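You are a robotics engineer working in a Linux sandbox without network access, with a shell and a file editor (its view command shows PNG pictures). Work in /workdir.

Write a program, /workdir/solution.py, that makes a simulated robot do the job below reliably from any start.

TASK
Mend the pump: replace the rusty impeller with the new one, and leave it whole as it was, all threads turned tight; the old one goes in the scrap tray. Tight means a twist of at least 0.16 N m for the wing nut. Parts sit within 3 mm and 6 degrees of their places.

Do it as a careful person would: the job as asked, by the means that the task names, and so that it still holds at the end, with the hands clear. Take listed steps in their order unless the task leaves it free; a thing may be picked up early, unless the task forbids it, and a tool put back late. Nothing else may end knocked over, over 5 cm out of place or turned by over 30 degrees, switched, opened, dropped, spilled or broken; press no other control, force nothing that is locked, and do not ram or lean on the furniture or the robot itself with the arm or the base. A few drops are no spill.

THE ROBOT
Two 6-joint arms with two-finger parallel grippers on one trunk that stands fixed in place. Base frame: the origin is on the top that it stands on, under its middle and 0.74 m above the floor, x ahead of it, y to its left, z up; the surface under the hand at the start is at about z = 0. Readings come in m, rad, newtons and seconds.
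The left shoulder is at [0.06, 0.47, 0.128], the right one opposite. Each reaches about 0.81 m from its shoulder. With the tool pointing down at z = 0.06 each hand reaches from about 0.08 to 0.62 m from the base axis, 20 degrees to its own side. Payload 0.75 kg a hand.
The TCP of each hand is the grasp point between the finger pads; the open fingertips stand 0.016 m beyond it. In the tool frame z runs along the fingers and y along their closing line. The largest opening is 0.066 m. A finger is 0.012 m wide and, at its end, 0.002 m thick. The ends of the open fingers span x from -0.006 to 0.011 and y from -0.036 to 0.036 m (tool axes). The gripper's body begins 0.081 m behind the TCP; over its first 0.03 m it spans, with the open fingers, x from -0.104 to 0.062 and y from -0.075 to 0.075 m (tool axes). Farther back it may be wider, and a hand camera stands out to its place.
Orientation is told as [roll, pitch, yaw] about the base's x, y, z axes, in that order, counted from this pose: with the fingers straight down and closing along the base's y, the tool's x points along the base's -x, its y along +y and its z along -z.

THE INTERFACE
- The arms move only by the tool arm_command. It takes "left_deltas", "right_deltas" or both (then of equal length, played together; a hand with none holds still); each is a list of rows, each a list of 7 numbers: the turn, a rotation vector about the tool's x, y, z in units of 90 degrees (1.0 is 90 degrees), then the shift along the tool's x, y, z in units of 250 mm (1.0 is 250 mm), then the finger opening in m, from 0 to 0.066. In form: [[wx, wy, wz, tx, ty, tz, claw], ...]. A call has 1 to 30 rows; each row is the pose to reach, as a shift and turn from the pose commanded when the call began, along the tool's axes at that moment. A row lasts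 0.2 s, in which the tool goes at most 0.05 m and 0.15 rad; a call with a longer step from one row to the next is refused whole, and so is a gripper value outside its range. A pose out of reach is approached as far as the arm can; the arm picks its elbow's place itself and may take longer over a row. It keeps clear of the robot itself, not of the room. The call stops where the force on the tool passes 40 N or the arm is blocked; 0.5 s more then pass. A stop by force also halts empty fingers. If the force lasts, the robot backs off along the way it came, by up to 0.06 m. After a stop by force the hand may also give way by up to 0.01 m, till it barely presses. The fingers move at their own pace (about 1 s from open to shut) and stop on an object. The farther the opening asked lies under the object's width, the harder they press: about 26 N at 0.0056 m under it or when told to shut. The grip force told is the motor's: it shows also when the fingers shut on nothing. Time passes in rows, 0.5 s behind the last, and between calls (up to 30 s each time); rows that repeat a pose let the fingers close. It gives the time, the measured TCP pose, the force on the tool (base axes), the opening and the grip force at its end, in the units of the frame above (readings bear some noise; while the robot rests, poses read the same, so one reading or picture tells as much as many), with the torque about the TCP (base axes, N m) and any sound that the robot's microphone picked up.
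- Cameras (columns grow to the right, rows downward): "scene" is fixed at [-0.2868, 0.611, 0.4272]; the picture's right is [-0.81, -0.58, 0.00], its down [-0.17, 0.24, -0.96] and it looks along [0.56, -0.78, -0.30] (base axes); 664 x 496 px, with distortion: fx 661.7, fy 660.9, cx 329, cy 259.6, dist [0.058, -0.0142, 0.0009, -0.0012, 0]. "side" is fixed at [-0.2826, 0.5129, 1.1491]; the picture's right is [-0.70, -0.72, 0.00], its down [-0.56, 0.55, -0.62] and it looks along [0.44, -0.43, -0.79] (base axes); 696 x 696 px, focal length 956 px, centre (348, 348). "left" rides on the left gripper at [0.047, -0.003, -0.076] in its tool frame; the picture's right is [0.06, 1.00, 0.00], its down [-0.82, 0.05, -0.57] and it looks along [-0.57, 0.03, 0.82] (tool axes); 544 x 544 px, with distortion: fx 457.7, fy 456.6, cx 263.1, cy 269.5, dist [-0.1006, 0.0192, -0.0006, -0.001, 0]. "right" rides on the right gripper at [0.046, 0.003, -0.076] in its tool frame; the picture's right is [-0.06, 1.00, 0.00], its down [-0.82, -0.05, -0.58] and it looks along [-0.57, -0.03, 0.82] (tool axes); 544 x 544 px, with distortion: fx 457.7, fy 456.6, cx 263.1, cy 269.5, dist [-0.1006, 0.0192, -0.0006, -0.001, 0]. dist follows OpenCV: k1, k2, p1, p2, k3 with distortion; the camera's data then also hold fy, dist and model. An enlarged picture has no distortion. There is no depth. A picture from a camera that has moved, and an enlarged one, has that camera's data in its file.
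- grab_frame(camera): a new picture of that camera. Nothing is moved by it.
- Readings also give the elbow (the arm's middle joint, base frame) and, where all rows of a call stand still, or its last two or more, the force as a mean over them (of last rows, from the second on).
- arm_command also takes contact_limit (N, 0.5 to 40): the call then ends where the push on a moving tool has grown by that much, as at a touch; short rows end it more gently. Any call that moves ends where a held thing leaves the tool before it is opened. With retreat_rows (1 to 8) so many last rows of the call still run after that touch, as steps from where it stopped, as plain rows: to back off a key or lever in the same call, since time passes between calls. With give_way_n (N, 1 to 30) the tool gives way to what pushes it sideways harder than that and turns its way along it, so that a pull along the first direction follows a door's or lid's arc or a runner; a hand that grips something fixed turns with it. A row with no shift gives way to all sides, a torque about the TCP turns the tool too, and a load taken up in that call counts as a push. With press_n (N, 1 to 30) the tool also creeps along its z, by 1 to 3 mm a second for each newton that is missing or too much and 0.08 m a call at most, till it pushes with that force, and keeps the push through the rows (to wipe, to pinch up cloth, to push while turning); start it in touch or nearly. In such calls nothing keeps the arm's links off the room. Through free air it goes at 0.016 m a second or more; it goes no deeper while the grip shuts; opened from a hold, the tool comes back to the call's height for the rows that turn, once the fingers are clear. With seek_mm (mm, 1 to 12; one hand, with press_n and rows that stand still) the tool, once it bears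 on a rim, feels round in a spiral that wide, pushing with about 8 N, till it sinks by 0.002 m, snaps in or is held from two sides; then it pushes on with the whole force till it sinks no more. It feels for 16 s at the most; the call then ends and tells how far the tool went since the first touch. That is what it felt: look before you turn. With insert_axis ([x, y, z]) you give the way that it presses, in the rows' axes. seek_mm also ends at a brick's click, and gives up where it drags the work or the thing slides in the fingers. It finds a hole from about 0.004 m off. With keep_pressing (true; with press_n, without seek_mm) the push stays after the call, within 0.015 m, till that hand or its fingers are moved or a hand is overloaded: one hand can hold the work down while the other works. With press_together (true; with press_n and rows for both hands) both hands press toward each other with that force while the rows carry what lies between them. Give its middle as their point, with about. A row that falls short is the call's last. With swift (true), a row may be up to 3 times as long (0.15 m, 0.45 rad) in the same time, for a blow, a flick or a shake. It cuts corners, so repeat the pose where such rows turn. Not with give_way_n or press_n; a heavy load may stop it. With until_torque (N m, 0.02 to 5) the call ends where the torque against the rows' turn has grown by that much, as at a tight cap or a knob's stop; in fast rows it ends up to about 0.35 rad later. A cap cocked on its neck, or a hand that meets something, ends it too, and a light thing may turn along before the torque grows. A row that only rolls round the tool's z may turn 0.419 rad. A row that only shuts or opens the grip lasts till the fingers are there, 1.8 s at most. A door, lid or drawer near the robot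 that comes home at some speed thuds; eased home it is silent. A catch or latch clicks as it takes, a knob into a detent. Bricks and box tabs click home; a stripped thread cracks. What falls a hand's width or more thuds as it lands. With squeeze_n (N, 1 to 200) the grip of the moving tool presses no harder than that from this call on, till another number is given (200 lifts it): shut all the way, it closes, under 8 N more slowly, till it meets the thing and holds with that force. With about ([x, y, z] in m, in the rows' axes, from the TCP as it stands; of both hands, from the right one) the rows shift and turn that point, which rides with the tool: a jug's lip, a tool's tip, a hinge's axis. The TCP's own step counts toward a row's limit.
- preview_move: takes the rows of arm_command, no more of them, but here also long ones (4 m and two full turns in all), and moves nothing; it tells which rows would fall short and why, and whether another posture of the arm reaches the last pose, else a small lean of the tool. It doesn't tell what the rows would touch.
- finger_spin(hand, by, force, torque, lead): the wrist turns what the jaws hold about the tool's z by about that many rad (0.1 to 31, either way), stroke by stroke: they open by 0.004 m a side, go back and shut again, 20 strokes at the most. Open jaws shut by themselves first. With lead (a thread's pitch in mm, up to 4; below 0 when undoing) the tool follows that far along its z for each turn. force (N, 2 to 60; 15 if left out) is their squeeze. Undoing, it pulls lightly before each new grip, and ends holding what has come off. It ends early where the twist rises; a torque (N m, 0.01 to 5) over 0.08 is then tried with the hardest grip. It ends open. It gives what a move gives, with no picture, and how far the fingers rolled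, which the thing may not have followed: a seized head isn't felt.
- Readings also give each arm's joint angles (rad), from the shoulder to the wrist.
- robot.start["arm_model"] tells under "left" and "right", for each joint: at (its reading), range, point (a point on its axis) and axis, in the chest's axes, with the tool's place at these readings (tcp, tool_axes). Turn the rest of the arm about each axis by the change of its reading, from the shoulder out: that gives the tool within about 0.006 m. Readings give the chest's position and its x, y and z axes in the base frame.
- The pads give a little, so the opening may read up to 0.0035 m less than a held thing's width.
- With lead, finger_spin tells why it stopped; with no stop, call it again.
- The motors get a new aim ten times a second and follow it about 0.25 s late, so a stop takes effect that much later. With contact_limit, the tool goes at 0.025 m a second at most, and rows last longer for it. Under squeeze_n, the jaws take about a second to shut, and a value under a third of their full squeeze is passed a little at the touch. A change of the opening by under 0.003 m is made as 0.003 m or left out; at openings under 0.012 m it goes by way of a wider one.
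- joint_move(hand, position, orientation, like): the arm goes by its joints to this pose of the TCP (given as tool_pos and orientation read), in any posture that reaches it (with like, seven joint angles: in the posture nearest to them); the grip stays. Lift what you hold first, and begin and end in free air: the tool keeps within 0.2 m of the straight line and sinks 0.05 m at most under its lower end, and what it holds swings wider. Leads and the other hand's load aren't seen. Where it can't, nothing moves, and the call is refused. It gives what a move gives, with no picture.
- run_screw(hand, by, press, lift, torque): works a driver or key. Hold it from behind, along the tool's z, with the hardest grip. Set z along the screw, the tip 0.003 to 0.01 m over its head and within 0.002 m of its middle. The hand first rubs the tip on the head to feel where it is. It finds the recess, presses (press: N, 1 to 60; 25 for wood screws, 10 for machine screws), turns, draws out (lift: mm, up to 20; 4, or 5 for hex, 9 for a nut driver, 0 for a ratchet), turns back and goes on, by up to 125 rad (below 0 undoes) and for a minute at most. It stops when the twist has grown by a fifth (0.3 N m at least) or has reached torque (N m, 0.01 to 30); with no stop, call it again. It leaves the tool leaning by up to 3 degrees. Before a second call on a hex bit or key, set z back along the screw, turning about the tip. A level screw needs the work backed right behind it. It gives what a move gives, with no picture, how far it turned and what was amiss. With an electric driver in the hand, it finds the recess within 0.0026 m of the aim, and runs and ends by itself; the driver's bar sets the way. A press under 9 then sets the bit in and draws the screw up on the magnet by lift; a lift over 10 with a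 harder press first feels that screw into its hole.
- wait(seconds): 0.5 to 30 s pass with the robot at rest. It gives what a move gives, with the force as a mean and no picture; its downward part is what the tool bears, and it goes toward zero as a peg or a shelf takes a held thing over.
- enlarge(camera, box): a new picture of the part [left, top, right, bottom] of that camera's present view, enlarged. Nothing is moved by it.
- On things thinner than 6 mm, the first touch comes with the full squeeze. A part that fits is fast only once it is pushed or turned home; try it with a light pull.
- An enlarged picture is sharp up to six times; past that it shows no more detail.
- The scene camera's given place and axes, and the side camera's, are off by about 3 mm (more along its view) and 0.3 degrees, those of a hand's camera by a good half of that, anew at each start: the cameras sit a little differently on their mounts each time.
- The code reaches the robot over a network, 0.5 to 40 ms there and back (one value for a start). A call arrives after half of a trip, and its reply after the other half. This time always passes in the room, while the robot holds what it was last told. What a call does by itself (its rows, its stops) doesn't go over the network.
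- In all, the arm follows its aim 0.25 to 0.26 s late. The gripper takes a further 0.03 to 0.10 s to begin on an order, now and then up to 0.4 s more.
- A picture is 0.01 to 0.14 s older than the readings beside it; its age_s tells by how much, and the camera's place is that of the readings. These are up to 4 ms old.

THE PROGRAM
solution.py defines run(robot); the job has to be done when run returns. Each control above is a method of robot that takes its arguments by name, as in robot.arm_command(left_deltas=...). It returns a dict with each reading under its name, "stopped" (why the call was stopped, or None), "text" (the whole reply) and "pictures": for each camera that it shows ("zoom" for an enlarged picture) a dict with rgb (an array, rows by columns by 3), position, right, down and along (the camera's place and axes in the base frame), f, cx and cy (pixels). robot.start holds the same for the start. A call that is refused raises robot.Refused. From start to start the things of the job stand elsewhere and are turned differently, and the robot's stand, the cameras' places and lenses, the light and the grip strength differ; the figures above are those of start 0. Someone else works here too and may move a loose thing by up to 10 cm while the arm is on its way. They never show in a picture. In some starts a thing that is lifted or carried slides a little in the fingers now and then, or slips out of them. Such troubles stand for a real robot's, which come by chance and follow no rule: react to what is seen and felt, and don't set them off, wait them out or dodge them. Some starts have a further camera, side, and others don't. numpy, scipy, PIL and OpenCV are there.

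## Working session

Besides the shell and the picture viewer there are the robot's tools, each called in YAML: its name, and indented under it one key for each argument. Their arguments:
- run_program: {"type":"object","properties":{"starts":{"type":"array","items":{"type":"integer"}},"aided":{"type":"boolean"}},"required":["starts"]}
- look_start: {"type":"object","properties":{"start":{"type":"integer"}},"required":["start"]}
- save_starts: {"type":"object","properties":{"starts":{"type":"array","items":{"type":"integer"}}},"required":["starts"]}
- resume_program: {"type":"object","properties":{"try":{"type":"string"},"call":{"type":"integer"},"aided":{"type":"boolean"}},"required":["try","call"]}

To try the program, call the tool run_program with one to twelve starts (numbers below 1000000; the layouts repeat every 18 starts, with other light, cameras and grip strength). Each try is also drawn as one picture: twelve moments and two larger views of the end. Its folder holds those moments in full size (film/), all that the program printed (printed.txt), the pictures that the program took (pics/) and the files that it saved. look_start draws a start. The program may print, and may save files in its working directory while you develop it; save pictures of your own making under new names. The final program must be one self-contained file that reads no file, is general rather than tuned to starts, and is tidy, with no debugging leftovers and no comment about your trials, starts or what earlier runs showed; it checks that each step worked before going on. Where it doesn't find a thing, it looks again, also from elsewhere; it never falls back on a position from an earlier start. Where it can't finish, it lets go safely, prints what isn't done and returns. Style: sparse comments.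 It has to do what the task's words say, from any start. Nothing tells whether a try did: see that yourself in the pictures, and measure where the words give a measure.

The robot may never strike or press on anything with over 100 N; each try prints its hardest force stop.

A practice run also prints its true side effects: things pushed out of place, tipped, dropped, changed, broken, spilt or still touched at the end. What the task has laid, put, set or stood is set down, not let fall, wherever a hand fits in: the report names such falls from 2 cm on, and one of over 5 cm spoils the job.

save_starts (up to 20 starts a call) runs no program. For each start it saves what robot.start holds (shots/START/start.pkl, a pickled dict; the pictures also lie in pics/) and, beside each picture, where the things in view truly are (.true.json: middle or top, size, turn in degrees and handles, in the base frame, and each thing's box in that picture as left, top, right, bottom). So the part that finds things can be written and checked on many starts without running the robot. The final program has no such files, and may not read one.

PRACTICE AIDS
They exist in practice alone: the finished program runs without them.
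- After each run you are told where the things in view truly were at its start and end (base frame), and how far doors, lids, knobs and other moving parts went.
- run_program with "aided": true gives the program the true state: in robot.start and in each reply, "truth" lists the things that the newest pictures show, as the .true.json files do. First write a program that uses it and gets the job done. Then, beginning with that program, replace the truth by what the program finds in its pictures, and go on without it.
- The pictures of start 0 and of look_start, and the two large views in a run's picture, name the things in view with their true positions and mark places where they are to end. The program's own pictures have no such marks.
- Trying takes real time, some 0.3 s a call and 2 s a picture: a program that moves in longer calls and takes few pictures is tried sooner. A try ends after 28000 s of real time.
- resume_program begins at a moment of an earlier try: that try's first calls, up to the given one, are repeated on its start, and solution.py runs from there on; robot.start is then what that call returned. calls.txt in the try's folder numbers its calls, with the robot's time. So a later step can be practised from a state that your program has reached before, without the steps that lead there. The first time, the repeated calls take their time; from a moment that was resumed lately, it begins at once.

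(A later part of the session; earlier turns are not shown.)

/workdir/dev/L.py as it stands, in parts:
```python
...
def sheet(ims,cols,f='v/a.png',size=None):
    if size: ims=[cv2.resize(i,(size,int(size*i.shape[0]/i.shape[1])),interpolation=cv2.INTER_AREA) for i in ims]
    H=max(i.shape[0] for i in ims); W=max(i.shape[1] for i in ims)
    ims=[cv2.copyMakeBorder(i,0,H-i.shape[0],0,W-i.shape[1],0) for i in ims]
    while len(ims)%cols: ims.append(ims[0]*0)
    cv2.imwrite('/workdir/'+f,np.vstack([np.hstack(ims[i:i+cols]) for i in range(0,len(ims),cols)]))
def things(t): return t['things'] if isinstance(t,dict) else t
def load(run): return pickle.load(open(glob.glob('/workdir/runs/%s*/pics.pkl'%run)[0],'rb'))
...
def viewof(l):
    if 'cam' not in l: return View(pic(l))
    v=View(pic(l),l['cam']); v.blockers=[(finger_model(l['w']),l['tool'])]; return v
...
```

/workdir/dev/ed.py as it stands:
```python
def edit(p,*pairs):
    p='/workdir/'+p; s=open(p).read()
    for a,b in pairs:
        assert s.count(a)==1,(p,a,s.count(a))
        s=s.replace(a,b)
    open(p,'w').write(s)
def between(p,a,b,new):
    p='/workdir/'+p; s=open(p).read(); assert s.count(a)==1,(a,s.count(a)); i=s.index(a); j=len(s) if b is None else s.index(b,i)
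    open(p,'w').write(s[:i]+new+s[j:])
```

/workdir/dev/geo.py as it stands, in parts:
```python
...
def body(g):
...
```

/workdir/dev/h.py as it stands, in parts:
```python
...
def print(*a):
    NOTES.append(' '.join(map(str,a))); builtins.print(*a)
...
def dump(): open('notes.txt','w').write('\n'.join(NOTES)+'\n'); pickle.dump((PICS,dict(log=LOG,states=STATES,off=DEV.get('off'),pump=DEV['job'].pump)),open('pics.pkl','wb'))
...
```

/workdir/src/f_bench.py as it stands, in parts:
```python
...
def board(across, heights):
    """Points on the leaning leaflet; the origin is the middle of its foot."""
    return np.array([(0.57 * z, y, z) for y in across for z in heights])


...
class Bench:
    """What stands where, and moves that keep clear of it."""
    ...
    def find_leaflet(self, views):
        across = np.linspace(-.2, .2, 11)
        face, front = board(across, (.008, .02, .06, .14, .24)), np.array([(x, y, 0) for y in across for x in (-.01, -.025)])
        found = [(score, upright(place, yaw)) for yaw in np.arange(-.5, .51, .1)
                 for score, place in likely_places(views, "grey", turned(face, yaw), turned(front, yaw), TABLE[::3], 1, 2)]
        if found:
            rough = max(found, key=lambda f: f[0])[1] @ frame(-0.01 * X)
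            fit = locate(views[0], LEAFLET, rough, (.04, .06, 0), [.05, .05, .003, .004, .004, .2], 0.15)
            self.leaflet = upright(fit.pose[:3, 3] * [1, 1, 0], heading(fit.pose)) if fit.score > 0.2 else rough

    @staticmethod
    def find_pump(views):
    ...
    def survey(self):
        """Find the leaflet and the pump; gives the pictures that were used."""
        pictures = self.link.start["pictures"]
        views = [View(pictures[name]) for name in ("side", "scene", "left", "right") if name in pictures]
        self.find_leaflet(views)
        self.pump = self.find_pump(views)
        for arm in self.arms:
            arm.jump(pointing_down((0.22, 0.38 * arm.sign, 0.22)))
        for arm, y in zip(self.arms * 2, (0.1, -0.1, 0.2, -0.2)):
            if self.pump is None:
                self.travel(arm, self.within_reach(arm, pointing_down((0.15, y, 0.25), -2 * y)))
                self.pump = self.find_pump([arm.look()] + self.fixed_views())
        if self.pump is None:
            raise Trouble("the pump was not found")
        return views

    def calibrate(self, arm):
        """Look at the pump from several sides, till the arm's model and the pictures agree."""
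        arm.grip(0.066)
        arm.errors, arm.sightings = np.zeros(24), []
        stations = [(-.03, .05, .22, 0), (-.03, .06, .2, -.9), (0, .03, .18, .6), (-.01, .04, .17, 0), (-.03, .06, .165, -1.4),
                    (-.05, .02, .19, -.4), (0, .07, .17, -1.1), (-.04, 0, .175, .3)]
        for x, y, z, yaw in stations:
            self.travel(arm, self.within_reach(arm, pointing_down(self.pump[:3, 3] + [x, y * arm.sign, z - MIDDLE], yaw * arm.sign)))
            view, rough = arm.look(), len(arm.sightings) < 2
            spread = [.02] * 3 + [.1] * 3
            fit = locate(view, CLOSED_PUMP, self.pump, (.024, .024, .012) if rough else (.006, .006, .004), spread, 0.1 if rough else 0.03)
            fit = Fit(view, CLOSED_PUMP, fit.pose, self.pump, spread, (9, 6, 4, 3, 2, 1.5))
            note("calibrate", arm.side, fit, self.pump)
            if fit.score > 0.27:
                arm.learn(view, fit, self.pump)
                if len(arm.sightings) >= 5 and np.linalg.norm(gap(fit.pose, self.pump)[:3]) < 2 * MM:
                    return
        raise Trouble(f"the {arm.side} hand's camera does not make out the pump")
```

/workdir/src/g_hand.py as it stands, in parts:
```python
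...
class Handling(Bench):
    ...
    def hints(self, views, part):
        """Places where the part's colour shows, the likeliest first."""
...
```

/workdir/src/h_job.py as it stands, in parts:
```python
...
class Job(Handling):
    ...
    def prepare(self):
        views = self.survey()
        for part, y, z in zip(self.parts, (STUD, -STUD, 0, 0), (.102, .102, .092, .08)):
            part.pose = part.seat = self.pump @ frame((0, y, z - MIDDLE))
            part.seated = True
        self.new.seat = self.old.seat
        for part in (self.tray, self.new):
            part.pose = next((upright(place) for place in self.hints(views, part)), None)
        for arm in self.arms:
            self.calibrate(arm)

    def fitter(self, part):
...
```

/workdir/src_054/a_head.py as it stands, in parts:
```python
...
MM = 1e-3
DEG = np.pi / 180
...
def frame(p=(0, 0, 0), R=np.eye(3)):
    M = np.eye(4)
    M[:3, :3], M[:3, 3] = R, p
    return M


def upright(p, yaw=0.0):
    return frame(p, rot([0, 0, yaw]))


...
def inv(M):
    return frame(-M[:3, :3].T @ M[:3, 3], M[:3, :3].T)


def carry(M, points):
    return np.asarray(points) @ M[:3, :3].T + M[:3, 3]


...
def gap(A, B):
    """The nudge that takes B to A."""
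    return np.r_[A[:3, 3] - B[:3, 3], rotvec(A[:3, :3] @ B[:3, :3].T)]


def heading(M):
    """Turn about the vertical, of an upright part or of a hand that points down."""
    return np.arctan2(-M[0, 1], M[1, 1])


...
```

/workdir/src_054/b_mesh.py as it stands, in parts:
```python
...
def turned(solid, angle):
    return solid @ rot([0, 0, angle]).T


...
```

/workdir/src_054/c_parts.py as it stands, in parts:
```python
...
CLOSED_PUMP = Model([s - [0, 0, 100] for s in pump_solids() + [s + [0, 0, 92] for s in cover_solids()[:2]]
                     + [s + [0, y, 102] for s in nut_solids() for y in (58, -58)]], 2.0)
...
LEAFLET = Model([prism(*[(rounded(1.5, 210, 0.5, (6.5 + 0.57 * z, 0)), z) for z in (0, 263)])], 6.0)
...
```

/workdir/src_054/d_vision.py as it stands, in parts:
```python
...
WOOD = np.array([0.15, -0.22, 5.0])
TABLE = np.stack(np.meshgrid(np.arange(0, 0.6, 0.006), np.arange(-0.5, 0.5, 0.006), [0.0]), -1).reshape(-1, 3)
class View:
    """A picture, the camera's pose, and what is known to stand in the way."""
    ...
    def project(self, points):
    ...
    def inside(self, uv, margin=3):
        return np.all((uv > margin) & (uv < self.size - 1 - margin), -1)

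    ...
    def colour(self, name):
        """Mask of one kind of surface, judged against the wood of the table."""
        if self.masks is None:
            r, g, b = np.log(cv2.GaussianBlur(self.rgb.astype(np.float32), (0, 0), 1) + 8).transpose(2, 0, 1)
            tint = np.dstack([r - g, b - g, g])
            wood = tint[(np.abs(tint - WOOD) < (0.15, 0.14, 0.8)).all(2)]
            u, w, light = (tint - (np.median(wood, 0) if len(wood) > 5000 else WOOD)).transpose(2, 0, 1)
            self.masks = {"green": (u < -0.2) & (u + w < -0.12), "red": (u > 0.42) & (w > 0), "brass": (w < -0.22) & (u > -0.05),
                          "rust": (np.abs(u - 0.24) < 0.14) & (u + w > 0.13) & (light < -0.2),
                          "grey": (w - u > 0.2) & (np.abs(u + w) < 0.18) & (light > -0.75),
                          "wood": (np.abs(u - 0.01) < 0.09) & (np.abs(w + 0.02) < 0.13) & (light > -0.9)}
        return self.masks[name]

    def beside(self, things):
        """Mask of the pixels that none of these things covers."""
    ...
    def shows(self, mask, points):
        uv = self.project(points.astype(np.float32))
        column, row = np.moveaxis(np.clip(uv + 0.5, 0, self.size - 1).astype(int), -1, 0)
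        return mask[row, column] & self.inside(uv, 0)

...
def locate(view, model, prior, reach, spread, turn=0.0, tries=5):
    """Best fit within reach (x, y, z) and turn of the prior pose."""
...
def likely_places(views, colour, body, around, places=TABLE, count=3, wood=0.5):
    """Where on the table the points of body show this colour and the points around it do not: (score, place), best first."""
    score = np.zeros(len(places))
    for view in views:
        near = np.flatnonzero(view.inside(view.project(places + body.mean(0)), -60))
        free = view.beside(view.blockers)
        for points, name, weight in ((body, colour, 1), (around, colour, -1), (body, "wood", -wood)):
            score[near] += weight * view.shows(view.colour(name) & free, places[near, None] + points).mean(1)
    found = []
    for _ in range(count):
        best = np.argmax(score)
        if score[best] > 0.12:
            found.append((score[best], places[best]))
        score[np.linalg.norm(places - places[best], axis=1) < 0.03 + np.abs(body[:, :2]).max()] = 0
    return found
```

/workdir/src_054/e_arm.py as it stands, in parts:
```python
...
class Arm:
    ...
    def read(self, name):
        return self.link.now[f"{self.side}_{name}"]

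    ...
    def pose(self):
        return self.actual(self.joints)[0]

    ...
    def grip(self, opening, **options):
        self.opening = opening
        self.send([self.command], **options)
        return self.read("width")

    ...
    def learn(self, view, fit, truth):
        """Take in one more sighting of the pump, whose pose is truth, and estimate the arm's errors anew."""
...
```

save_starts:
  starts: [259,260,261,262,263,264,265,266,267,268,269,270,271,272,273,274,275,276,277,278]

```text
shots/259: start.pkl, pics/000_scene.true.json, pics/000_right.true.json, pics/000_left.true.json, pics/000_side.true.json
shots/260: start.pkl, pics/000_scene.true.json, pics/000_right.true.json, pics/000_left.true.json, pics/000_side.true.json
shots/261: start.pkl, pics/000_scene.true.json, pics/000_right.true.json, pics/000_left.true.json, pics/000_side.true.json
shots/262: start.pkl, pics/000_scene.true.json, pics/000_right.true.json, pics/000_left.true.json, pics/000_side.true.json
shots/263: start.pkl, pics/000_scene.true.json, pics/000_right.true.json, pics/000_left.true.json, pics/000_side.true.json
shots/264: start.pkl, pics/000_scene.true.json, pics/000_right.true.json, pics/000_left.true.json, pics/000_side.true.json
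shots/265: start.pkl, pics/000_scene.true.json, pics/000_right.true.json, pics/000_left.true.json, pics/000_side.true.json
shots/266: start.pkl, pics/000_scene.true.json, pics/000_right.true.json, pics/000_left.true.json, pics/000_side.true.json
shots/267: start.pkl, pics/000_scene.true.json, pics/000_right.true.json, pics/000_left.true.json, pics/000_side.true.json
shots/268: start.pkl, pics/000_scene.true.json, pics/000_right.true.json, pics/000_left.true.json, pics/000_side.true.json
shots/269: start.pkl, pics/000_scene.true.json, pics/000_right.true.json, pics/000_left.true.json, pics/000_side.true.json
shots/270: start.pkl, pics/000_scene.true.json, pics/000_right.true.json, pics/000_left.true.json, pics/000_side.true.json
shots/271: start.pkl, pics/000_scene.true.json, pics/000_right.true.json, pics/000_left.true.json, pics/000_side.true.json
shots/272: start.pkl, pics/000_scene.true.json, pics/000_right.true.json, pics/000_left.true.json, pics/000_side.true.json
shots/273: start.pkl, pics/000_scene.true.json, pics/000_right.true.json, pics/000_left.true.json, pics/000_side.true.json
shots/274: start.pkl, pics/000_scene.true.json, pics/000_right.true.json, pics/000_left.true.json, pics/000_side.true.json
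shots/275: start.pkl, pics/000_scene.true.json, pics/000_right.true.json, pics/000_left.true.json, pics/000_side.true.json
shots/276: start.pkl, pics/000_scene.true.json, pics/000_right.true.json, pics/000_left.true.json, pics/000_side.true.json
shots/277: start.pkl, pics/000_scene.true.json, pics/000_right.true.json, pics/000_left.true.json, pics/000_side.true.json
shots/278: start.pkl, pics/000_scene.true.json, pics/000_right.true.json, pics/000_left.true.json, pics/000_side.true.json
```

```bash
cd /workdir && cat > dev/t24.py <<'P'
import os; os.environ['OMP_NUM_THREADS']=os.environ['OPENBLAS_NUM_THREADS']='1'
exec(open('/workdir/dev/L.py').read())
cv2.setNumThreads(1)
import multiprocessing as mp
def truth(s):
    T={}
    for f in glob.glob('/workdir/shots/%s/pics/*.true.json'%s):
        for t in things(json.load(open(f))): T[t['name']]=t
    return T
class R: pass
def one(a):
    s,side=a
    r=R(); r.start=pickle.load(open('/workdir/shots/%s/start.pkl'%s,'rb')); T=truth(s)
    if not side: r.start['pictures'].pop('side',None)
    job=Job(r); pics=r.start['pictures']; views=[View(pics[n]) for n in ('side','scene','left','right') if n in pics]
    t=time.time(); job.find_leaflet(views); t=time.time()-t
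    L=T['pump leaflet']; yaw=(L['yaw']+90)*DEG; true=upright(np.array(L['centre'])*[1,1,0],yaw)@frame((-0.0965,0,0))
    e=np.array([999.,999,999]) if job.leaflet is None else np.r_[carry(inv(true),job.leaflet[:3,3])[:2]*1e3,(heading(job.leaflet)-yaw)/DEG]
    out=dict(s=s,side=side,leaf=e,t=t,true=np.r_[true[:2,3],yaw/DEG])
    if ALL:
        job.pump=job.find_pump(views)
        out['pump']=999 if job.pump is None else np.linalg.norm(job.pump[:2,3]-T['pump cover']['centre'][:2])*1e3
        if job.pump is not None:
            for p in (job.tray,job.new):
                h=job.hints(views,p); out[p.name]=999 if not h else -1 if p.name not in T else np.linalg.norm(h[0][:2]-T[p.name]['centre'][:2])*1e3
    return out
ALL='all' in sys.argv
if __name__=='__main__':
    S=sorted(int(x) for x in os.listdir('/workdir/shots'))
    with mp.Pool(2) as p: res=p.map(one,[(s,side) for s in S for side in (1,0)])
    pickle.dump(res,open('/workdir/dev/t24.pkl','wb'))
    for side in (1,0):
        r=[x for x in res if x['side']==side]; E=np.array([x['leaf'] for x in r])
        print('side',side,'n',len(r),'median',np.median(E,0),'p90',np.percentile(np.abs(E),90,axis=0),'t',np.mean([x['t'] for x in r]))
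        for x in r:
            if np.any(np.abs(x['leaf']-np.median(E,0))>[12,30,4]): print('  leaf',x['s'],x['leaf'].round())
        for n,lim in (('pump',15),('scrap tray',25),('new impeller',20)):
            if ALL: print('  ',n,[(x['s'],round(x[n])) for x in r if x.get(n,0)>lim])
    T=np.array([x['true'] for x in res]); print(T.min(0),T.max(0))
P
timeout 560 python3 dev/t24.py all
```

```text
side 1 n 98 median [-2.748  0.113  0.078] p90 [ 9.289 11.815  0.805] t 1.6996021611349923
  leaf 114 [-388. -585.   20.]
  leaf 201 [-4. 32.  0.]
  leaf 240 [  1. 311.  -2.]
  leaf 245 [999. 999. 999.]
  leaf 247 [999. 999. 999.]
  leaf 276 [-354. -548.   11.]
   pump []
   scrap tray [(4, 26), (271, 28)]
   new impeller [(114, 999), (276, 999)]
side 0 n 98 median [-0.349 -1.681 -0.013] p90 [11.196 21.754  1.308] t 1.1139779772077287
  leaf 114 [-374. -591.   27.]
  leaf 200 [999. 999. 999.]
  leaf 224 [-13.   7.   1.]
  leaf 240 [-289. -587.   13.]
  leaf 245 [999. 999. 999.]
  leaf 247 [187. 369. -44.]
  leaf 254 [999. 999. 999.]
  leaf 271 [14. -8.  2.]
  leaf 276 [-284. -631.    8.]
   pump [(204, 16), (215, 999)]
   scrap tray [(1, 28), (4, 26), (12, 27), (114, 40), (204, 28), (217, 25), (238, 26), (264, 29)]
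   new impeller [(1, 25), (6, 25), (15, 25), (114, 999), (201, 21), (213, 21), (222, 25), (231, 20), (237, 27), (240, 466), (245, 27), (247, 22), (253, 22), (255, 22), (258, 24), (276, 302)]
[  0.286  -0.141 -11.   ] [ 0.518  0.158 15.   ]
```

```bash
cd /workdir && cat > dev/t25.py <<'P'
exec(open('/workdir/dev/L.py').read())
ims=[]
for s in sys.argv[1:]:
    st=pickle.load(open('/workdir/shots/%s/start.pkl'%s,'rb'))
    for n in ('side','scene','left','right'):
        v=View(st['pictures'][n]); im=v.rgb[:,:,::-1].copy(); 
        mk=np.zeros_like(im); mk[v.colour('grey')]=(255,0,255); mk[v.colour('wood')]=(0,160,0)
        im=cv2.resize(im,(250,250),interpolation=cv2.INTER_AREA); mk=cv2.resize(mk,(125,125),interpolation=cv2.INTER_AREA)
        cv2.putText(im,s,(3,15),0,.5,(0,255,255),1)
        ims.append(np.hstack([im,np.vstack([mk,mk*0])]))
sheet(ims,4)
P
python3 dev/t25.py 240 245 247 200 254 215
```

```text
(no output)
```

View /workdir/v/a.png

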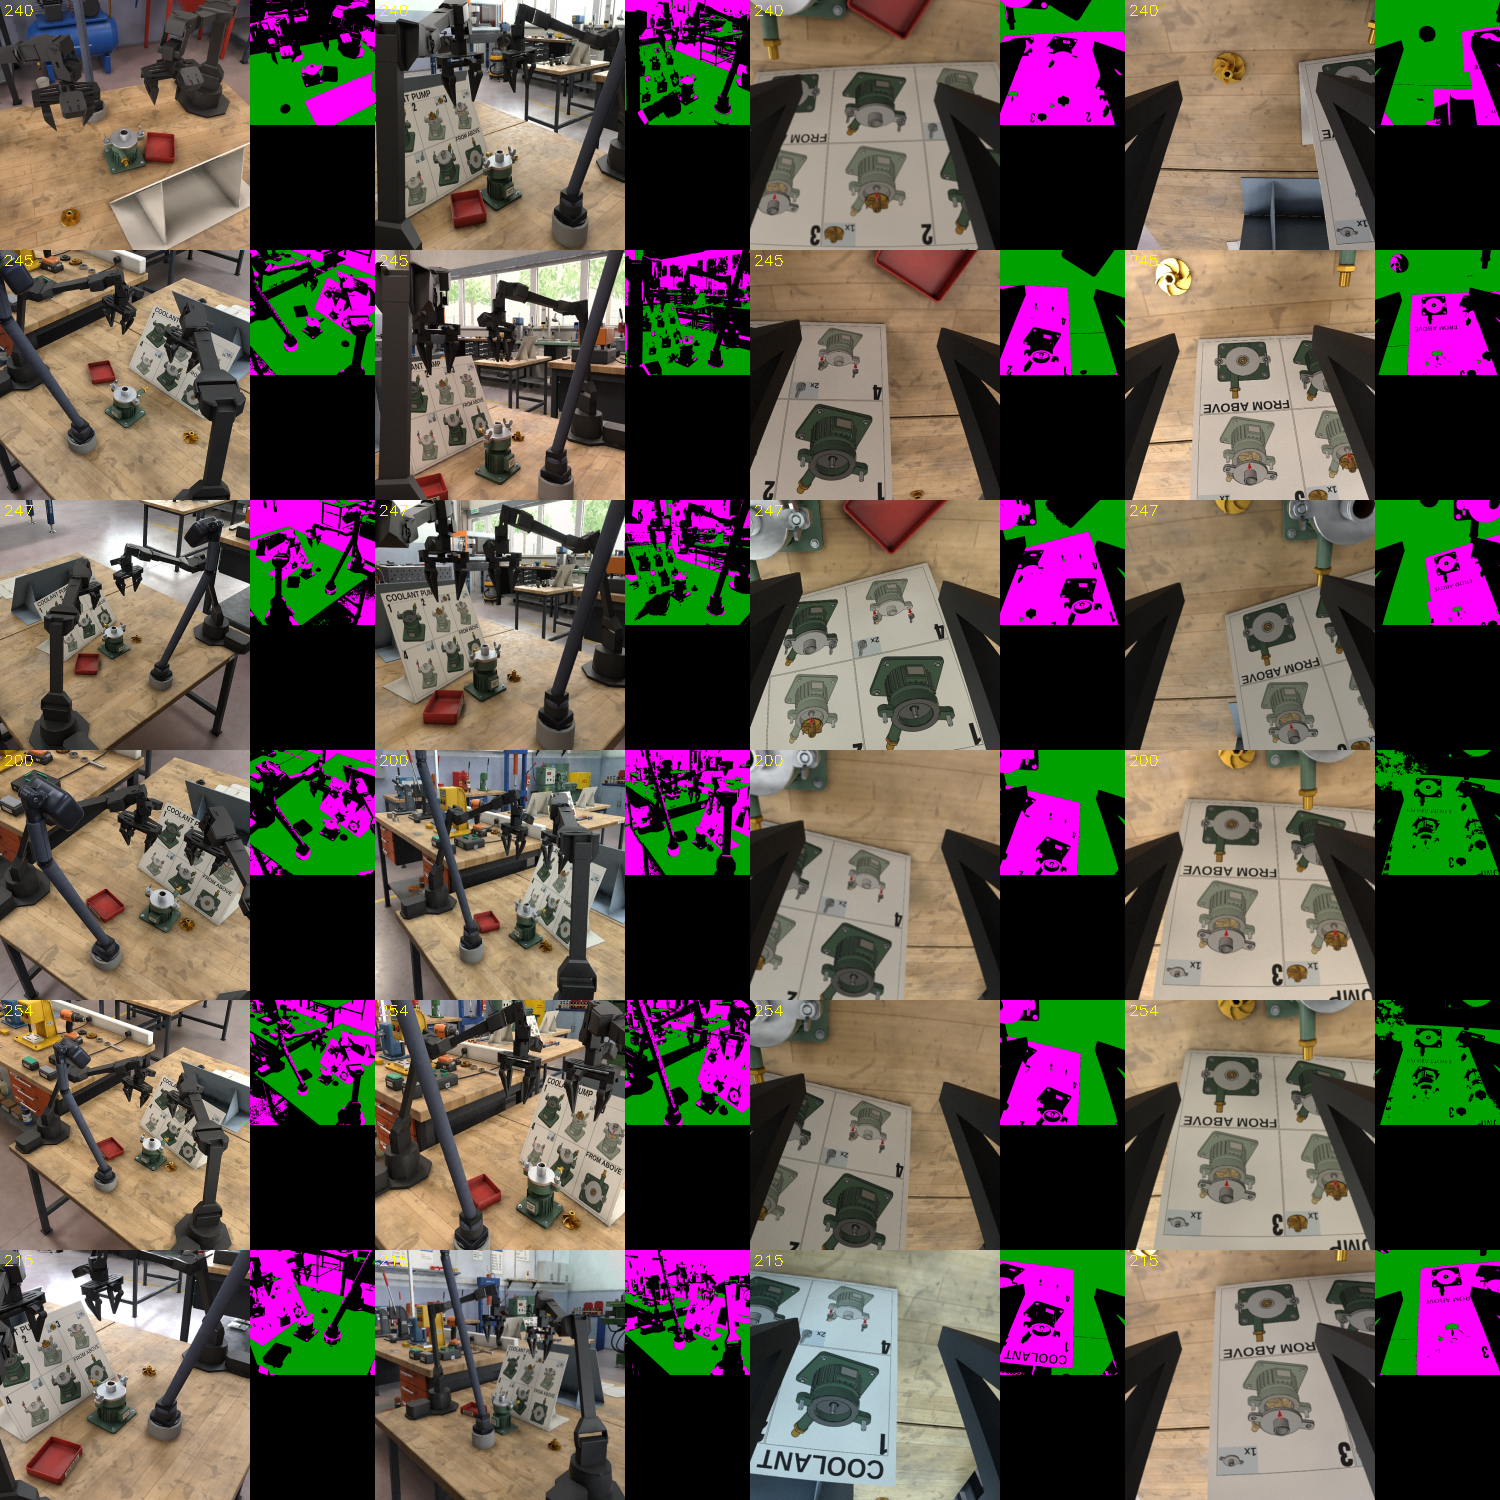

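```bash
cd /workdir && cat > dev/t26.py <<'P'
exec(open('/workdir/dev/t24.py').read().split("if __name__")[0])
rows={n:[] for n in ('side','scene','left','right')}
for s in sorted(int(x) for x in os.listdir('/workdir/shots')):
    st=pickle.load(open('/workdir/shots/%s/start.pkl'%s,'rb')); T=truth(s); L=T['pump leaflet']; yaw=(L['yaw']+90)*DEG; true=upright(np.array(L['centre'])*[1,1,0],yaw)@frame((-0.0965,0,0))
    face=carry(true,board(np.linspace(-.18,.18,40),np.linspace(.02,.24,25)))
    tab=TABLE[(carry(inv(true),TABLE)[:,0]<-0.03)&(np.abs(TABLE[:,1])<.35)&(TABLE[:,0]>.08)]
    for n in rows:
        v=View(st['pictures'][n])
        r,g,b=np.log(cv2.GaussianBlur(v.rgb.astype(np.float32),(0,0),1)+8).transpose(2,0,1); tint=np.dstack([r-g,b-g,g])
        def samp(P,lo):
            uv=v.project(P); ok=v.inside(uv); t=tint[uv[ok,1].astype(int),uv[ok,0].astype(int)]
            if len(t)<30: return np.full(3,np.nan)
            t=t[t[:,2]>=np.percentile(t[:,2],lo)]; return np.median(t,0)
        wood=tint[(np.abs(tint-WOOD)<(0.15,0.14,0.8)).all(2)]; ref=np.median(wood,0) if len(wood)>5000 else WOOD
        rows[n].append(np.r_[s,samp(tab,30),samp(face,60),ref])
for n,R in rows.items():
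    R=np.array(R); print(n)
    for name,D in (('wood',R[:,1:4]),('paper-wood',R[:,4:7]-R[:,1:4]),('ref-wood',R[:,7:10]-R[:,1:4])):
        print('  ',name,*[np.nanpercentile(D,q,axis=0).round(2) for q in (0,3,50,97,100)])
    y=(R[:,1]-R[:,2])-(R[:,4]-R[:,5]); print('   yellow gap',np.nanpercentile(y,[0,3,10,50]).round(2))
    y=(R[:,1]-R[:,2])-(R[:,7]-R[:,8]); print('   ref off',[(int(s),round(d,2)) for s,d in zip(R[:,0],y) if abs(d)>0.07])
P
python3 dev/t26.py
```

```text
side
   wood [ 0.01 -0.31  4.65] [ 0.11 -0.3   4.89] [ 0.16 -0.24  5.04] [ 0.22 -0.17  5.28] [ 0.24 -0.11  5.39]
   paper-wood [-0.18  0.14 -0.02] [-0.16  0.16  0.09] [-0.13  0.19  0.19] [-0.11  0.22  0.28] [-0.11  0.28  0.52]
   ref-wood [-0.01 -0.02 -0.04] [-0.01 -0.01 -0.03] [-0.  0.  0.] [0.   0.01 0.06] [0.01 0.02 0.09]
   yellow gap [0.24 0.27 0.28 0.32]
   ref off []
scene
   wood [ 0.01 -0.3   4.79] [ 0.06 -0.27  4.89] [ 0.13 -0.2   5.06] [ 0.19 -0.1   5.27] [ 0.23 -0.08  5.35]
   paper-wood [-0.14  0.06 -0.03] [-0.13  0.09  0.04] [-0.11  0.14  0.15] [-0.08  0.2   0.28] [-0.06  0.21  0.3 ]
   ref-wood [-0.03 -0.06 -0.12] [-0.01 -0.05 -0.1 ] [ 0.   -0.   -0.01] [0.03 0.02 0.12] [0.04 0.06 0.13]
   yellow gap [0.12 0.16 0.17 0.25]
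   ref off [(6, np.float32(-0.09)), (9, np.float32(-0.07)), (13, np.float32(-0.08)), (211, np.float32(-0.1)), (245, np.float32(0.09)), (248, np.float32(-0.09))]
left
   wood [ 0.02 -0.29  4.79] [ 0.09 -0.28  4.82] [ 0.16 -0.24  5.02] [ 0.22 -0.18  5.18] [ 0.23 -0.16  5.29]
   paper-wood [-0.15  0.15  0.08] [-0.14  0.16  0.09] [-0.13  0.19  0.21] [-0.12  0.2   0.33] [-0.11  0.21  0.41]
   ref-wood [-0.02 -0.06 -0.06] [-0.01 -0.02 -0.04] [-0.   -0.   -0.01] [0.01 0.01 0.1 ] [0.02 0.03 0.14]
   yellow gap [0.27 0.29 0.3  0.32]
   ref off []
right
   wood [ 0.06 -0.29  4.61] [ 0.1  -0.26  4.84] [ 0.14 -0.21  5.04] [ 0.19 -0.17  5.23] [ 0.19 -0.1   5.31]
   paper-wood [-0.13  0.14 -1.05] [-0.13  0.15 -0.54] [-0.11  0.17  0.14] [-0.11  0.19  0.22] [-0.1   0.22  0.3 ]
   ref-wood [-0.12 -0.02 -0.11] [-0.01 -0.01 -0.06] [-0.    0.    0.01] [0.   0.04 0.12] [0.01 0.19 0.24]
   yellow gap [0.25 0.26 0.26 0.28]
   ref off [(200, np.float64(0.3)), (254, np.float64(0.31))]
```

```bash
cd /workdir && python3 - <<'P'
exec(open('dev/ed.py').read())
edit('src/d_vision.py',('''            u, w, light = (tint - (np.median(wood, 0) if len(wood) > 5000 else WOOD)).transpose(2, 0, 1)
''','''            yellow = wood[:, 0] - wood[:, 1]
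            wood = np.median(wood[yellow > np.percentile(yellow, 90) - 0.2], 0) if len(wood) > 5000 else WOOD
            u, w, light = (tint - wood).transpose(2, 0, 1)
'''),('''                          "wood": (np''','''                          "paper": (w - u > 0.13) & (np.abs(u + w) < 0.18) & (light > -0.4),
                          "wood": (np'''))
P
cat > dev/t27.py <<'P'
exec(open('/workdir/dev/t24.py').read().split("if __name__")[0])
PL=TABLE[(TABLE[:,0]>0.2)&(np.abs(TABLE[:,1])<0.3)][::3]
across = np.linspace(-.2, .2, 11)
face, front = board(across, (.008, .02, .06, .14, .24)), np.array([(x, y, 0) for y in across for x in (-.01, -.025)])
sides=board((-.235,.235),(.008,.02,.06,.1,.14))
yaws=np.arange(-.5,.51,.1)
def one(s):
    st=pickle.load(open('/workdir/shots/%s/start.pkl'%s,'rb')); T=truth(s); L=T['pump leaflet']; yaw=(L['yaw']+90)*DEG; true=upright(np.array(L['centre'])*[1,1,0],yaw)@frame((-0.0965,0,0))
    F=np.zeros((4,3,3,len(yaws),len(PL)),np.float16)
    for i,n in enumerate(('side','scene','left','right')):
        v=View(st['pictures'][n])
        for j,P in enumerate((face,front,sides)):
            for l,a in enumerate(yaws):
                uv=v.project((PL[:,None]+turned(P,a)).astype('f4')); c,r=np.moveaxis(np.clip(uv+.5,0,v.size-1).astype(int),-1,0); ins=v.inside(uv,0)
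                for k,name in enumerate(('grey','paper','wood')): F[i,j,k,l]=(v.colour(name)[r,c]&ins).mean(1)
    return s,true,F
if __name__=='__main__':
    with mp.Pool(2) as p: res=p.map(one,sorted(int(x) for x in os.listdir('/workdir/shots')))
    pickle.dump((PL,yaws,res),open('/tmp/t27.pkl','wb'))
P
python3 dev/t27.py; cat > dev/t28.py <<'P'
exec(open('/workdir/dev/L.py').read())
PL,yaws,res=pickle.load(open('/tmp/t27.pkl','rb'))
def test(name,W):
    out=[]
    for side in (0,1):
        bad=[];marg=[];E=[];top=[]
        for s,true,F in res:
            S=np.einsum('vjklp,jk->lp',F[side:].astype('f4'),np.array(W,'f4'))
            e=carry(inv(true),PL)[:,:2]-[0.01,0]; near=(np.abs(e)<[.035,.055]).all(1)[None]&(np.abs(yaws-heading(true))<.15)[:,None]
            far=(np.abs(e)>[.06,.1]).any(1)[None]|(np.abs(yaws-heading(true))>.25)[:,None]
            l,p=np.unravel_index(S.argmax(),S.shape); E.append(np.r_[e[p]*1e3,(yaws[l]-heading(true))/DEG]); marg.append(S[near].max()-S[far].max()); top.append(S.max())
            if not near[l,p]: bad.append(s)
        out.append('bad %s margin %s top %.2f maxerr %s'%(bad,np.percentile(marg,[0,5,50]).round(2),min(top),np.abs(E).max(0).round()))
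    print(name,W,*out,sep='\n    ')
test('old',[[1,0,-2],[-1,0,0],[0,0,0]])
test('grey .5',[[1,0,-.5],[-1,0,0],[0,0,0]])
test('paper .5',[[0,1,-.5],[0,-1,0],[0,0,0]])
test('paper 1',[[0,1,-1],[0,-1,0],[0,0,0]])
test('paper 1 + sides',[[0,1,-1],[0,-.7,0],[0,-.3,0]])
test('paper .5 + sides',[[0,1,-.5],[0,-.7,0],[0,-.3,0]])
test('paper 0 + sides',[[0,1,0],[0,-.7,0],[0,-.3,0]])
test('paper + wood front',[[0,1,-1],[0,-.7,.7],[0,-.3,.3]])
test('paper + wood front .5',[[0,1,-.5],[0,-.7,.35],[0,-.3,.15]])
P
python3 dev/t28.py
```

```text
old
    [[1, 0, -2], [-1, 0, 0], [0, 0, 0]]
    bad [11, 114] margin [0.08 0.36 0.78] top 0.52 maxerr [18. 85.  9.]
    bad [11, 227, 271] margin [0.05 0.13 0.44] top 0.55 maxerr [31. 59.  9.]
grey .5
    [[1, 0, -0.5], [-1, 0, 0], [0, 0, 0]]
    bad [] margin [0.1  0.22 0.46] top 0.82 maxerr [29. 42.  6.]
    bad [7, 11, 17, 208, 226, 228, 235, 251, 261, 269, 274] margin [-0.11  0.04  0.25] top 0.62 maxerr [54. 85. 17.]
paper .5
    [[0, 1, -0.5], [0, -1, 0], [0, 0, 0]]
    bad [4] margin [0.05 0.21 0.44] top 0.71 maxerr [30. 48. 10.]
    bad [0, 4, 11, 274, 275] margin [0.   0.05 0.26] top 0.62 maxerr [32. 78. 10.]
paper 1
    [[0, 1, -1], [0, -1, 0], [0, 0, 0]]
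    bad [11, 114, 237] margin [0.08 0.23 0.57] top 0.53 maxerr [22. 56.  9.]
    bad [11, 275] margin [0.05 0.12 0.33] top 0.49 maxerr [31. 62.  9.]
paper 1 + sides
    [[0, 1, -1], [0, -0.7, 0], [0, -0.3, 0]]
    bad [] margin [0.31 0.37 0.69] top 0.74 maxerr [22. 31.  5.]
    bad [11, 227, 235] margin [0.11 0.16 0.38] top 0.64 maxerr [31. 61.  9.]
paper .5 + sides
    [[0, 1, -0.5], [0, -0.7, 0], [0, -0.3, 0]]
    bad [237] margin [0.11 0.3  0.58] top 0.88 maxerr [22. 56.  6.]
    bad [9, 11, 226, 235] margin [0.06 0.11 0.3 ] top 0.70 maxerr [32. 61. 10.]
paper 0 + sides
    [[0, 1, 0], [0, -0.7, 0], [0, -0.3, 0]]
    bad [15, 228, 249, 268] margin [-0.    0.13  0.38] top 1.05 maxerr [ 33. 135.  16.]
    bad [0, 4, 7, 9, 11, 17, 223, 226, 227, 228, 241, 244, 255, 261, 262, 268, 269, 274, 275] margin [-0.07  0.05  0.18] top 0.75 maxerr [ 58. 105.  17.]
paper + wood front
    [[0, 1, -1], [0, -0.7, 0.7], [0, -0.3, 0.3]]
    bad [235] margin [0.18 0.39 0.94] top 2.27 maxerr [28. 91.  7.]
    bad [9, 11, 220, 223, 225, 226, 235, 244, 273] margin [-0.12  0.17  0.49] top 1.65 maxerr [58. 91. 17.]
paper + wood front .5
    [[0, 1, -0.5], [0, -0.7, 0.35], [0, -0.3, 0.15]]
    bad [] margin [0.09 0.28 0.68] top 1.65 maxerr [28. 44.  7.]
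    bad [9, 10, 11, 223, 235, 241, 244, 262, 273, 274] margin [-0.09  0.11  0.34] top 1.20 maxerr [58. 91. 17.]
```

```bash
cd /workdir && python3 - <<'P'
exec(open('dev/ed.py').read())
between('src/f_bench.py','''        across = np.linspace(-.2, .2, 11)''','''        if found:''','''        across = np.linspace(-.2, .2, 11)
        face = board(across, (.008, .02, .06, .14, .24))
        around = np.vstack([board((-.235, .235), (.008, .02, .06, .1, .14)), [(x, y, 0) for y in across for x in (-.01, -.025)]])
        ahead = TABLE[(TABLE[:, 0] > 0.2) & (np.abs(TABLE[:, 1]) < 0.3)][::3]
        found = [(score, upright(place, yaw)) for yaw in np.arange(-.5, .51, .1)
                 for score, place in likely_places(views, "paper", turned(face, yaw), turned(around, yaw), ahead, 1, 1)]
''')
P
timeout 570 python3 dev/t24.py all
```

```text
side 1 n 98 median [-3.09 -0.1   0.06] p90 [ 8.402 10.998  0.648] t 1.0417376440398547
  leaf 114 [ 2. 49. -1.]
  leaf 201 [-4. 32.  0.]
  leaf 247 [ 11. -18.  -0.]
   pump []
   scrap tray [(4, 26), (238, 26), (259, 29), (271, 28)]
   new impeller []
side 0 n 98 median [ 0.11  -1.105 -0.109] p90 [ 8.626 14.871  1.099] t 0.7412628130036958
  leaf 114 [ 1. 32. -1.]
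  leaf 224 [-13.   7.   1.]
  leaf 233 [21. 58. -2.]
  leaf 261 [-13.   2.   1.]
  leaf 271 [14. -8.  2.]
  leaf 276 [-2. 37. -0.]
   pump [(204, 16), (215, 999)]
   scrap tray [(4, 26), (12, 27), (217, 25), (238, 26), (264, 29), (273, 27)]
   new impeller [(1, 25), (6, 25), (15, 25), (201, 21), (204, 24), (213, 21), (222, 25), (229, 21), (237, 27), (245, 22), (253, 22), (255, 22), (258, 24)]
[  0.286  -0.141 -11.   ] [ 0.518  0.158 15.   ]
```

```bash
cd /workdir && cat > dev/t29.py <<'P'
exec(open('/workdir/dev/t24.py').read().split("if __name__")[0])
def startviews(r):
    out={}
    for n in ('side','scene','left','right'):
        p=json.load(open(r+'/pics/000_%s.json'%n)); p['rgb']=cv2.imread(r+'/pics/000_%s.png'%n)[:,:,::-1]; out[n]=View(p)
    return out
across = np.linspace(-.2, .2, 11)
face = board(across, (.008, .02, .06, .14, .24))
around = np.vstack([board((-.225, .225), (.008, .02, .06, .1, .14)), [(x, y, 0) for y in across for x in (-.01, -.025)]])
ahead = TABLE[(TABLE[:, 0] > 0.2) & (np.abs(TABLE[:, 1]) < 0.3)][::3]
def rough(views):
    return max([(score, upright(place, yaw)) for yaw in np.arange(-.5, .51, .1) for score, place in likely_places(views, "paper", turned(face, yaw), turned(around, yaw), ahead, 1, 1)],key=lambda f:f[0])[1]@frame(-0.01*X)
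def one(r):
    s=int(r.split('start')[1]); L=truth(s%18)['pump leaflet']; yaw=(L['yaw']+90)*DEG; true=upright(np.array(L['centre'])*[1,1,0],yaw)@frame((-0.0965,0,0))
    P,k=pickle.load(open(r+'/pics.pkl','rb')); V=startviews(r)
    cal={h:[viewof(p) for p in P if p['h']==h and p.get('fits') and p['fits'][0][0]=='calibrate'][1:] for h in ('left','right')}
    cal=cal['left']+cal['right']
    for v in cal: v.blockers.append((CLOSED_PUMP,k['pump']))
    err=lambda M:np.r_[carry(inv(true),M[:3,3])[:2]*1e3,(heading(M)-yaw)/DEG]
    t=time.time(); R=rough([V['scene'],V['left'],V['right']]+cal); t=time.time()-t
    fits=[locate(v, LEAFLET, R, (.02, .03, 0), [.05, .05, .003, .004, .004, .2], 0.1) for v in [V['side'],V['scene']]]
    return s,t,err(rough([V['scene'],V['left'],V['right']])),err(R),[(err(f.pose),f.score) for f in fits]
if __name__=='__main__':
    rs={int(r.split('start')[1]):r for r in sorted(glob.glob('/workdir/runs/0[45]?_start*')) if os.path.exists(r+'/pics.pkl') and os.path.exists(r+'/pics/000_side.png') and b'calibrate right' in open(r+'/notes.txt','rb').read()}
    with mp.Pool(2) as p: res=p.map(one,list(rs.values()))
    print(len(res),np.mean([x[1] for x in res]))
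    for name,E in (('start',[x[2] for x in res]),('cal',[x[3] for x in res]),('fit side',[x[4][0][0] for x in res]),('fit scene',[x[4][1][0] for x in res])):
        print(name,np.median(E,0).round(1),np.percentile(np.abs(E),90,axis=0).round(),np.abs(E).max(0).round())
P
timeout 570 python3 dev/t29.py
```

```text
46 2.7041781259619673
start [-8.4  5.  -0.5] [22. 37.  4.] [29. 63.  9.]
cal [-8.4  4.2 -0.5] [14. 14.  3.] [22. 21.  5.]
fit side [-3.4 -0.1  0.1] [9. 8. 1.] [11. 18.  1.]
fit scene [-1.5  1.6  0.1] [12. 14.  1.] [38. 29.  2.]
```

```bash
cd /workdir && python3 - <<'P'
exec(open('dev/ed.py').read())
edit('src/f_bench.py',('board((-.235, .235), (.008','board((-.225, .225), (.008'),
('''            rough = max(found, key=lambda f: f[0])[1] @ frame(-0.01 * X)
            fit = locate(views[0], LEAFLET, rough, (.04, .06, 0), [.05, .05, .003, .004, .004, .2], 0.15)
            self.leaflet = upright(fit.pose[:3, 3] * [1, 1, 0], heading(fit.pose)) if fit.score > 0.2 else rough
''','''            rough = max(found, key=lambda f: f[0])[1] @ frame(-0.005 * X)
            fit = locate(views[0], LEAFLET, rough, (.015, .02, 0), [.02, .02, .003, .004, .004, .1], 0.1)
            agrees = fit.score > 0.2 and np.linalg.norm(gap(fit.pose, rough)[:2]) < 0.03
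            self.leaflet = upright(fit.pose[:3, 3] * [1, 1, 0], heading(fit.pose)) if agrees else rough
'''),
('''"""Find the leaflet and the pump; gives''','''"""Find the pump; gives'''),
('''        self.find_leaflet(views)
''',''),
('''till the arm's model and the pictures agree."""
        arm.grip(0.066)
        arm.errors, arm.sightings = np.zeros(24), []
''','''till the arm's model and the pictures agree. Gives all but the first."""
        arm.grip(0.066)
        arm.errors, arm.sightings, views = np.zeros(24), [], []
'''),
('''                arm.learn(view, fit, self.pump)
''','''                arm.learn(view, fit, self.pump)
                views.append(view)
'''),
('''< 2 * MM:
                    return
''','''< 2 * MM:
                    return views[1:]
'''))
edit('src/h_job.py',('''        for part in (self.tray, self.new):
            part.pose = next((upright(place) for place in self.hints(views, part)), None)
        for arm in self.arms:
            self.calibrate(arm)
''','''        self.find_leaflet(views + [view for arm in self.arms for view in self.calibrate(arm)])
        for part in (self.tray, self.new):
            part.pose = next((upright(place) for place in self.hints(views, part)), None)
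'''))
P
cat > dev/t30.py <<'P'
exec(open('/workdir/dev/t29.py').read().rsplit("if __name__",1)[0])
def one(r):
    s=int(r.split('start')[1]); L=truth(s%18)['pump leaflet']; yaw=(L['yaw']+90)*DEG; true=upright(np.array(L['centre'])*[1,1,0],yaw)@frame((-0.0965,0,0))
    P,k=pickle.load(open(r+'/pics.pkl','rb')); V=list(startviews(r).values())
    cal=[v for h in ('left','right') for v in [viewof(p) for p in P if p['h']==h and p.get('fits') and p['fits'][0][0]=='calibrate'][1:]]
    for v in cal: v.blockers=[]
    out=[]
    for views in (V+cal,V[1:]+cal):
        b=Bench.__new__(Bench); b.find_leaflet(views); M=b.leaflet; out.append(np.r_[carry(inv(true),M[:3,3])[:2]*1e3,(heading(M)-yaw)/DEG])
    return s,out
if __name__=='__main__':
    rs={int(r.split('start')[1]):r for r in sorted(glob.glob('/workdir/runs/0[3-9]?_start*')) if os.path.exists(r+'/pics.pkl') and os.path.exists(r+'/pics/000_side.png') and os.path.exists(r+'/notes.txt') and b'calibrate right' in open(r+'/notes.txt','rb').read()}
    with mp.Pool(2) as p: res=p.map(one,list(rs.values()))
    for i in (0,1):
        E=np.array([x[1][i] for x in res]); print(len(E),np.median(E,0).round(1),np.percentile(np.abs(E),90,axis=0).round(),np.abs(E).max(0).round(),[(x[0],x[1][i].round()) for x in res if np.abs(x[1][i]).max()>19])
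P
timeout 570 python3 dev/t30.py
```

```text
56 [-3.6 -0.3  0.1] [ 9. 10.  1.] [11. 51.  1.] [(28, array([-9., 51., -0.])), (34, array([ -5., -44.,  -0.])), (59, array([  1., -36.,   0.])), (120, array([-11., -47.,   0.]))]
56 [-1.   2.  -0.1] [10. 17.  1.] [24. 27.  1.] [(0, array([ 1., 22., -1.])), (2, array([-1., 22., -0.])), (42, array([21., 27., -1.])), (43, array([-24.,   1.,   1.])), (60, array([ 9., 23., -1.])), (120, array([  0., -22.,   1.]))]
```

```bash
cd /workdir && cat > dev/t31.py <<'P'
exec(open('/workdir/dev/t29.py').read().rsplit("if __name__",1)[0])
yaws=np.arange(-.5,.51,.1)
sets=(face,np.array([(x, y, 0) for y in across for x in (-.01, -.025)]),board((-.225,.225),(.008,.02,.06,.1,.14)),board((-.235,.235),(.008,.02,.06,.1,.14)))
def one(r):
    s=int(r.split('start')[1]); L=truth(s%18)['pump leaflet']; yaw=(L['yaw']+90)*DEG; true=upright(np.array(L['centre'])*[1,1,0],yaw)@frame((-0.0965,0,0))
    P,k=pickle.load(open(r+'/pics.pkl','rb')); V=list(startviews(r).values())
    cal=[v for h in ('left','right') for v in [viewof(p) for p in P if p['h']==h and p.get('fits') and p['fits'][0][0]=='calibrate'][1:5]]
    F=np.zeros((6,4,2,len(yaws),len(ahead)),'f4')
    for i,v,bl in [(i,v,[]) for i,v in enumerate(V)]+[(4,v,[]) for v in cal]+[(5,v,[(CLOSED_PUMP,k['pump'])]) for v in cal]:
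        free=v.beside(bl)
        for j,Q in enumerate(sets):
            for l,a in enumerate(yaws):
                uv=v.project((ahead[:,None]+turned(Q,a)).astype('f4')); c,rr=np.moveaxis(np.clip(uv+.5,0,v.size-1).astype(int),-1,0); ins=v.inside(uv,0)&free[rr,c]
                for m,name in enumerate(('paper','wood')): F[i,j,m,l]+=(v.colour(name)[rr,c]&ins).mean(1)
    cull=np.array([[v.inside(v.project(true[:3,3]+turned(face,yaw).mean(0)),-60) for v in V+cal]])
    return s,true,F.astype('f2'),cull
if __name__=='__main__':
    rs={int(r.split('start')[1]):r for r in sorted(glob.glob('/workdir/runs/0[3-9]?_start*')) if os.path.exists(r+'/pics.pkl') and os.path.exists(r+'/pics/000_side.png') and os.path.exists(r+'/notes.txt') and b'calibrate right' in open(r+'/notes.txt','rb').read()}
    with mp.Pool(2) as p: res=p.map(one,list(rs.values()))
    pickle.dump((ahead,yaws,res),open('/tmp/t31.pkl','wb'))
P
timeout 570 python3 dev/t31.py; cat > dev/t32.py <<'P'
exec(open('/workdir/dev/L.py').read())
PL,yaws,res=pickle.load(open('/tmp/t31.pkl','rb'))
print([(s,c.astype(int).ravel()) for s,_,_,c in res if s in (28,34,59,120)])
def test(vs,W):
    E=[]
    for s,true,F,_ in res:
        S=np.einsum('vjklp,jk->lp',F[vs].astype('f4'),np.array(W,'f4'))
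        l,p=np.unravel_index(S.argmax(),S.shape); E.append(np.r_[carry(inv(true),PL[p])[:2]*1e3,(yaws[l]-heading(true))/DEG])
    E=np.array(E); m=np.median(E,0); print(vs,W,m.round(),np.percentile(np.abs(E-m),90,axis=0).round(),np.abs(E-m).max(0).round())
for W in ([[1,-1],[-.7,0],[-.3,0],[0,0]],[[1,-1],[-.7,0],[0,0],[-.3,0]]):
    for vs in ([0,1,2,3,4],[1,2,3,4],[0,1,2,3,5],[1,2,3,5],[2,3,4],[2,3,5]): test(vs,W)
P
python3 dev/t32.py
```

```text
[(28, array([1, 1, 0, 1, 1, 0, 1, 0, 0, 1, 1, 0])), (34, array([1, 1, 0, 1, 1, 0, 1, 1, 0, 1, 1, 0])), (59, array([1, 1, 1, 1, 1, 0, 1, 0, 0, 1, 1, 0])), (120, array([1, 1, 1, 1, 0, 1, 1, 0, 1, 0, 1, 1]))]
[0, 1, 2, 3, 4] [[1, -1], [-0.7, 0], [-0.3, 0], [0, 0]] [ 2.  5. -0.] [10. 13.  3.] [14. 19.  5.]
[1, 2, 3, 4] [[1, -1], [-0.7, 0], [-0.3, 0], [0, 0]] [ 1.  5. -0.] [11. 12.  3.] [17. 19.  5.]
[0, 1, 2, 3, 5] [[1, -1], [-0.7, 0], [-0.3, 0], [0, 0]] [ 1.  5. -0.] [10. 13.  3.] [14. 19.  5.]
[1, 2, 3, 5] [[1, -1], [-0.7, 0], [-0.3, 0], [0, 0]] [ 1.  5. -0.] [11. 12.  3.] [17. 19.  5.]
[2, 3, 4] [[1, -1], [-0.7, 0], [-0.3, 0], [0, 0]] [ 2.  5. -0.] [11. 11.  3.] [15. 17.  5.]
[2, 3, 5] [[1, -1], [-0.7, 0], [-0.3, 0], [0, 0]] [ 1.  5. -0.] [11. 11.  3.] [15. 17.  5.]
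[0, 1, 2, 3, 4] [[1, -1], [-0.7, 0], [0, 0], [-0.3, 0]] [ 2.  4. -0.] [10. 17.  3.] [14. 23.  4.]
[1, 2, 3, 4] [[1, -1], [-0.7, 0], [0, 0], [-0.3, 0]] [ 2.  5. -0.] [10. 13.  3.] [17. 19.  4.]
[0, 1, 2, 3, 5] [[1, -1], [-0.7, 0], [0, 0], [-0.3, 0]] [ 1.  5. -0.] [10. 15.  3.] [14. 23.  5.]
[1, 2, 3, 5] [[1, -1], [-0.7, 0], [0, 0], [-0.3, 0]] [ 1.  5. -0.] [11. 13.  3.] [17. 19.  5.]
[2, 3, 4] [[1, -1], [-0.7, 0], [0, 0], [-0.3, 0]] [ 2.  4. -0.] [11. 12.  3.] [17. 29.  4.]
[2, 3, 5] [[1, -1], [-0.7, 0], [0, 0], [-0.3, 0]] [ 2.  3. -0.] [11. 12.  3.] [17. 17.  4.]
```

```bash
cd /workdir && python3 - <<'P'
exec(open('dev/ed.py').read())
edit('src/d_vision.py',('''        near = np.flatnonzero(view.inside(view.project(places + body.mean(0)), -60))
''',''),('score[near] += weight * view.shows(view.colour(name) & free, places[near, None] + points)','score += weight * view.shows(view.colour(name) & free, places[:, None] + points)'))
edit('src/f_bench.py',('''key=lambda f: f[0])[1] @ frame(-0.005 * X)''','key=lambda f: f[0])[1]'),('[:2]) < 0.03\n            self.leaflet','[:2]) < 0.025\n            self.leaflet'))
P
time timeout 570 python3 dev/t30.py
```

```text
56 [-3.6 -0.2  0.1] [9. 7. 1.] [11. 13.  1.] []
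56 [-0.1  1.6  0.1] [11. 16.  1.] [22. 23.  1.] [(43, array([-22.,   0.,   1.])), (60, array([ 9., 23., -1.])), (104, array([13., 22.,  0.]))]
real	2m42.151s
user	5m17.618s
sys	0m1.869s
```

```bash
cd /workdir && time timeout 575 python3 dev/t24.py all | grep -v "^  leaf"
```

```text
side 1 n 98 median [-2.592 -0.026  0.044] p90 [ 8.524 16.231  0.793] t 0.9998333259504668
   pump []
   scrap tray [(4, 26), (12, 25), (238, 26), (259, 29), (271, 28)]
   new impeller []
side 0 n 98 median [-0.059  0.009 -0.129] p90 [ 8.903 16.451  1.199] t 0.7458600730312114
   pump [(204, 16), (215, 999)]
   scrap tray [(4, 26), (12, 25), (217, 25), (238, 26), (264, 25)]
   new impeller [(1, 25), (6, 25), (15, 25), (201, 21), (204, 24), (213, 21), (222, 25), (229, 21), (237, 27), (245, 22), (253, 22), (255, 22), (258, 24)]
[  0.286  -0.141 -11.   ] [ 0.518  0.158 15.   ]
real	3m58.384s
user	7m24.013s
sys	0m23.678s
```

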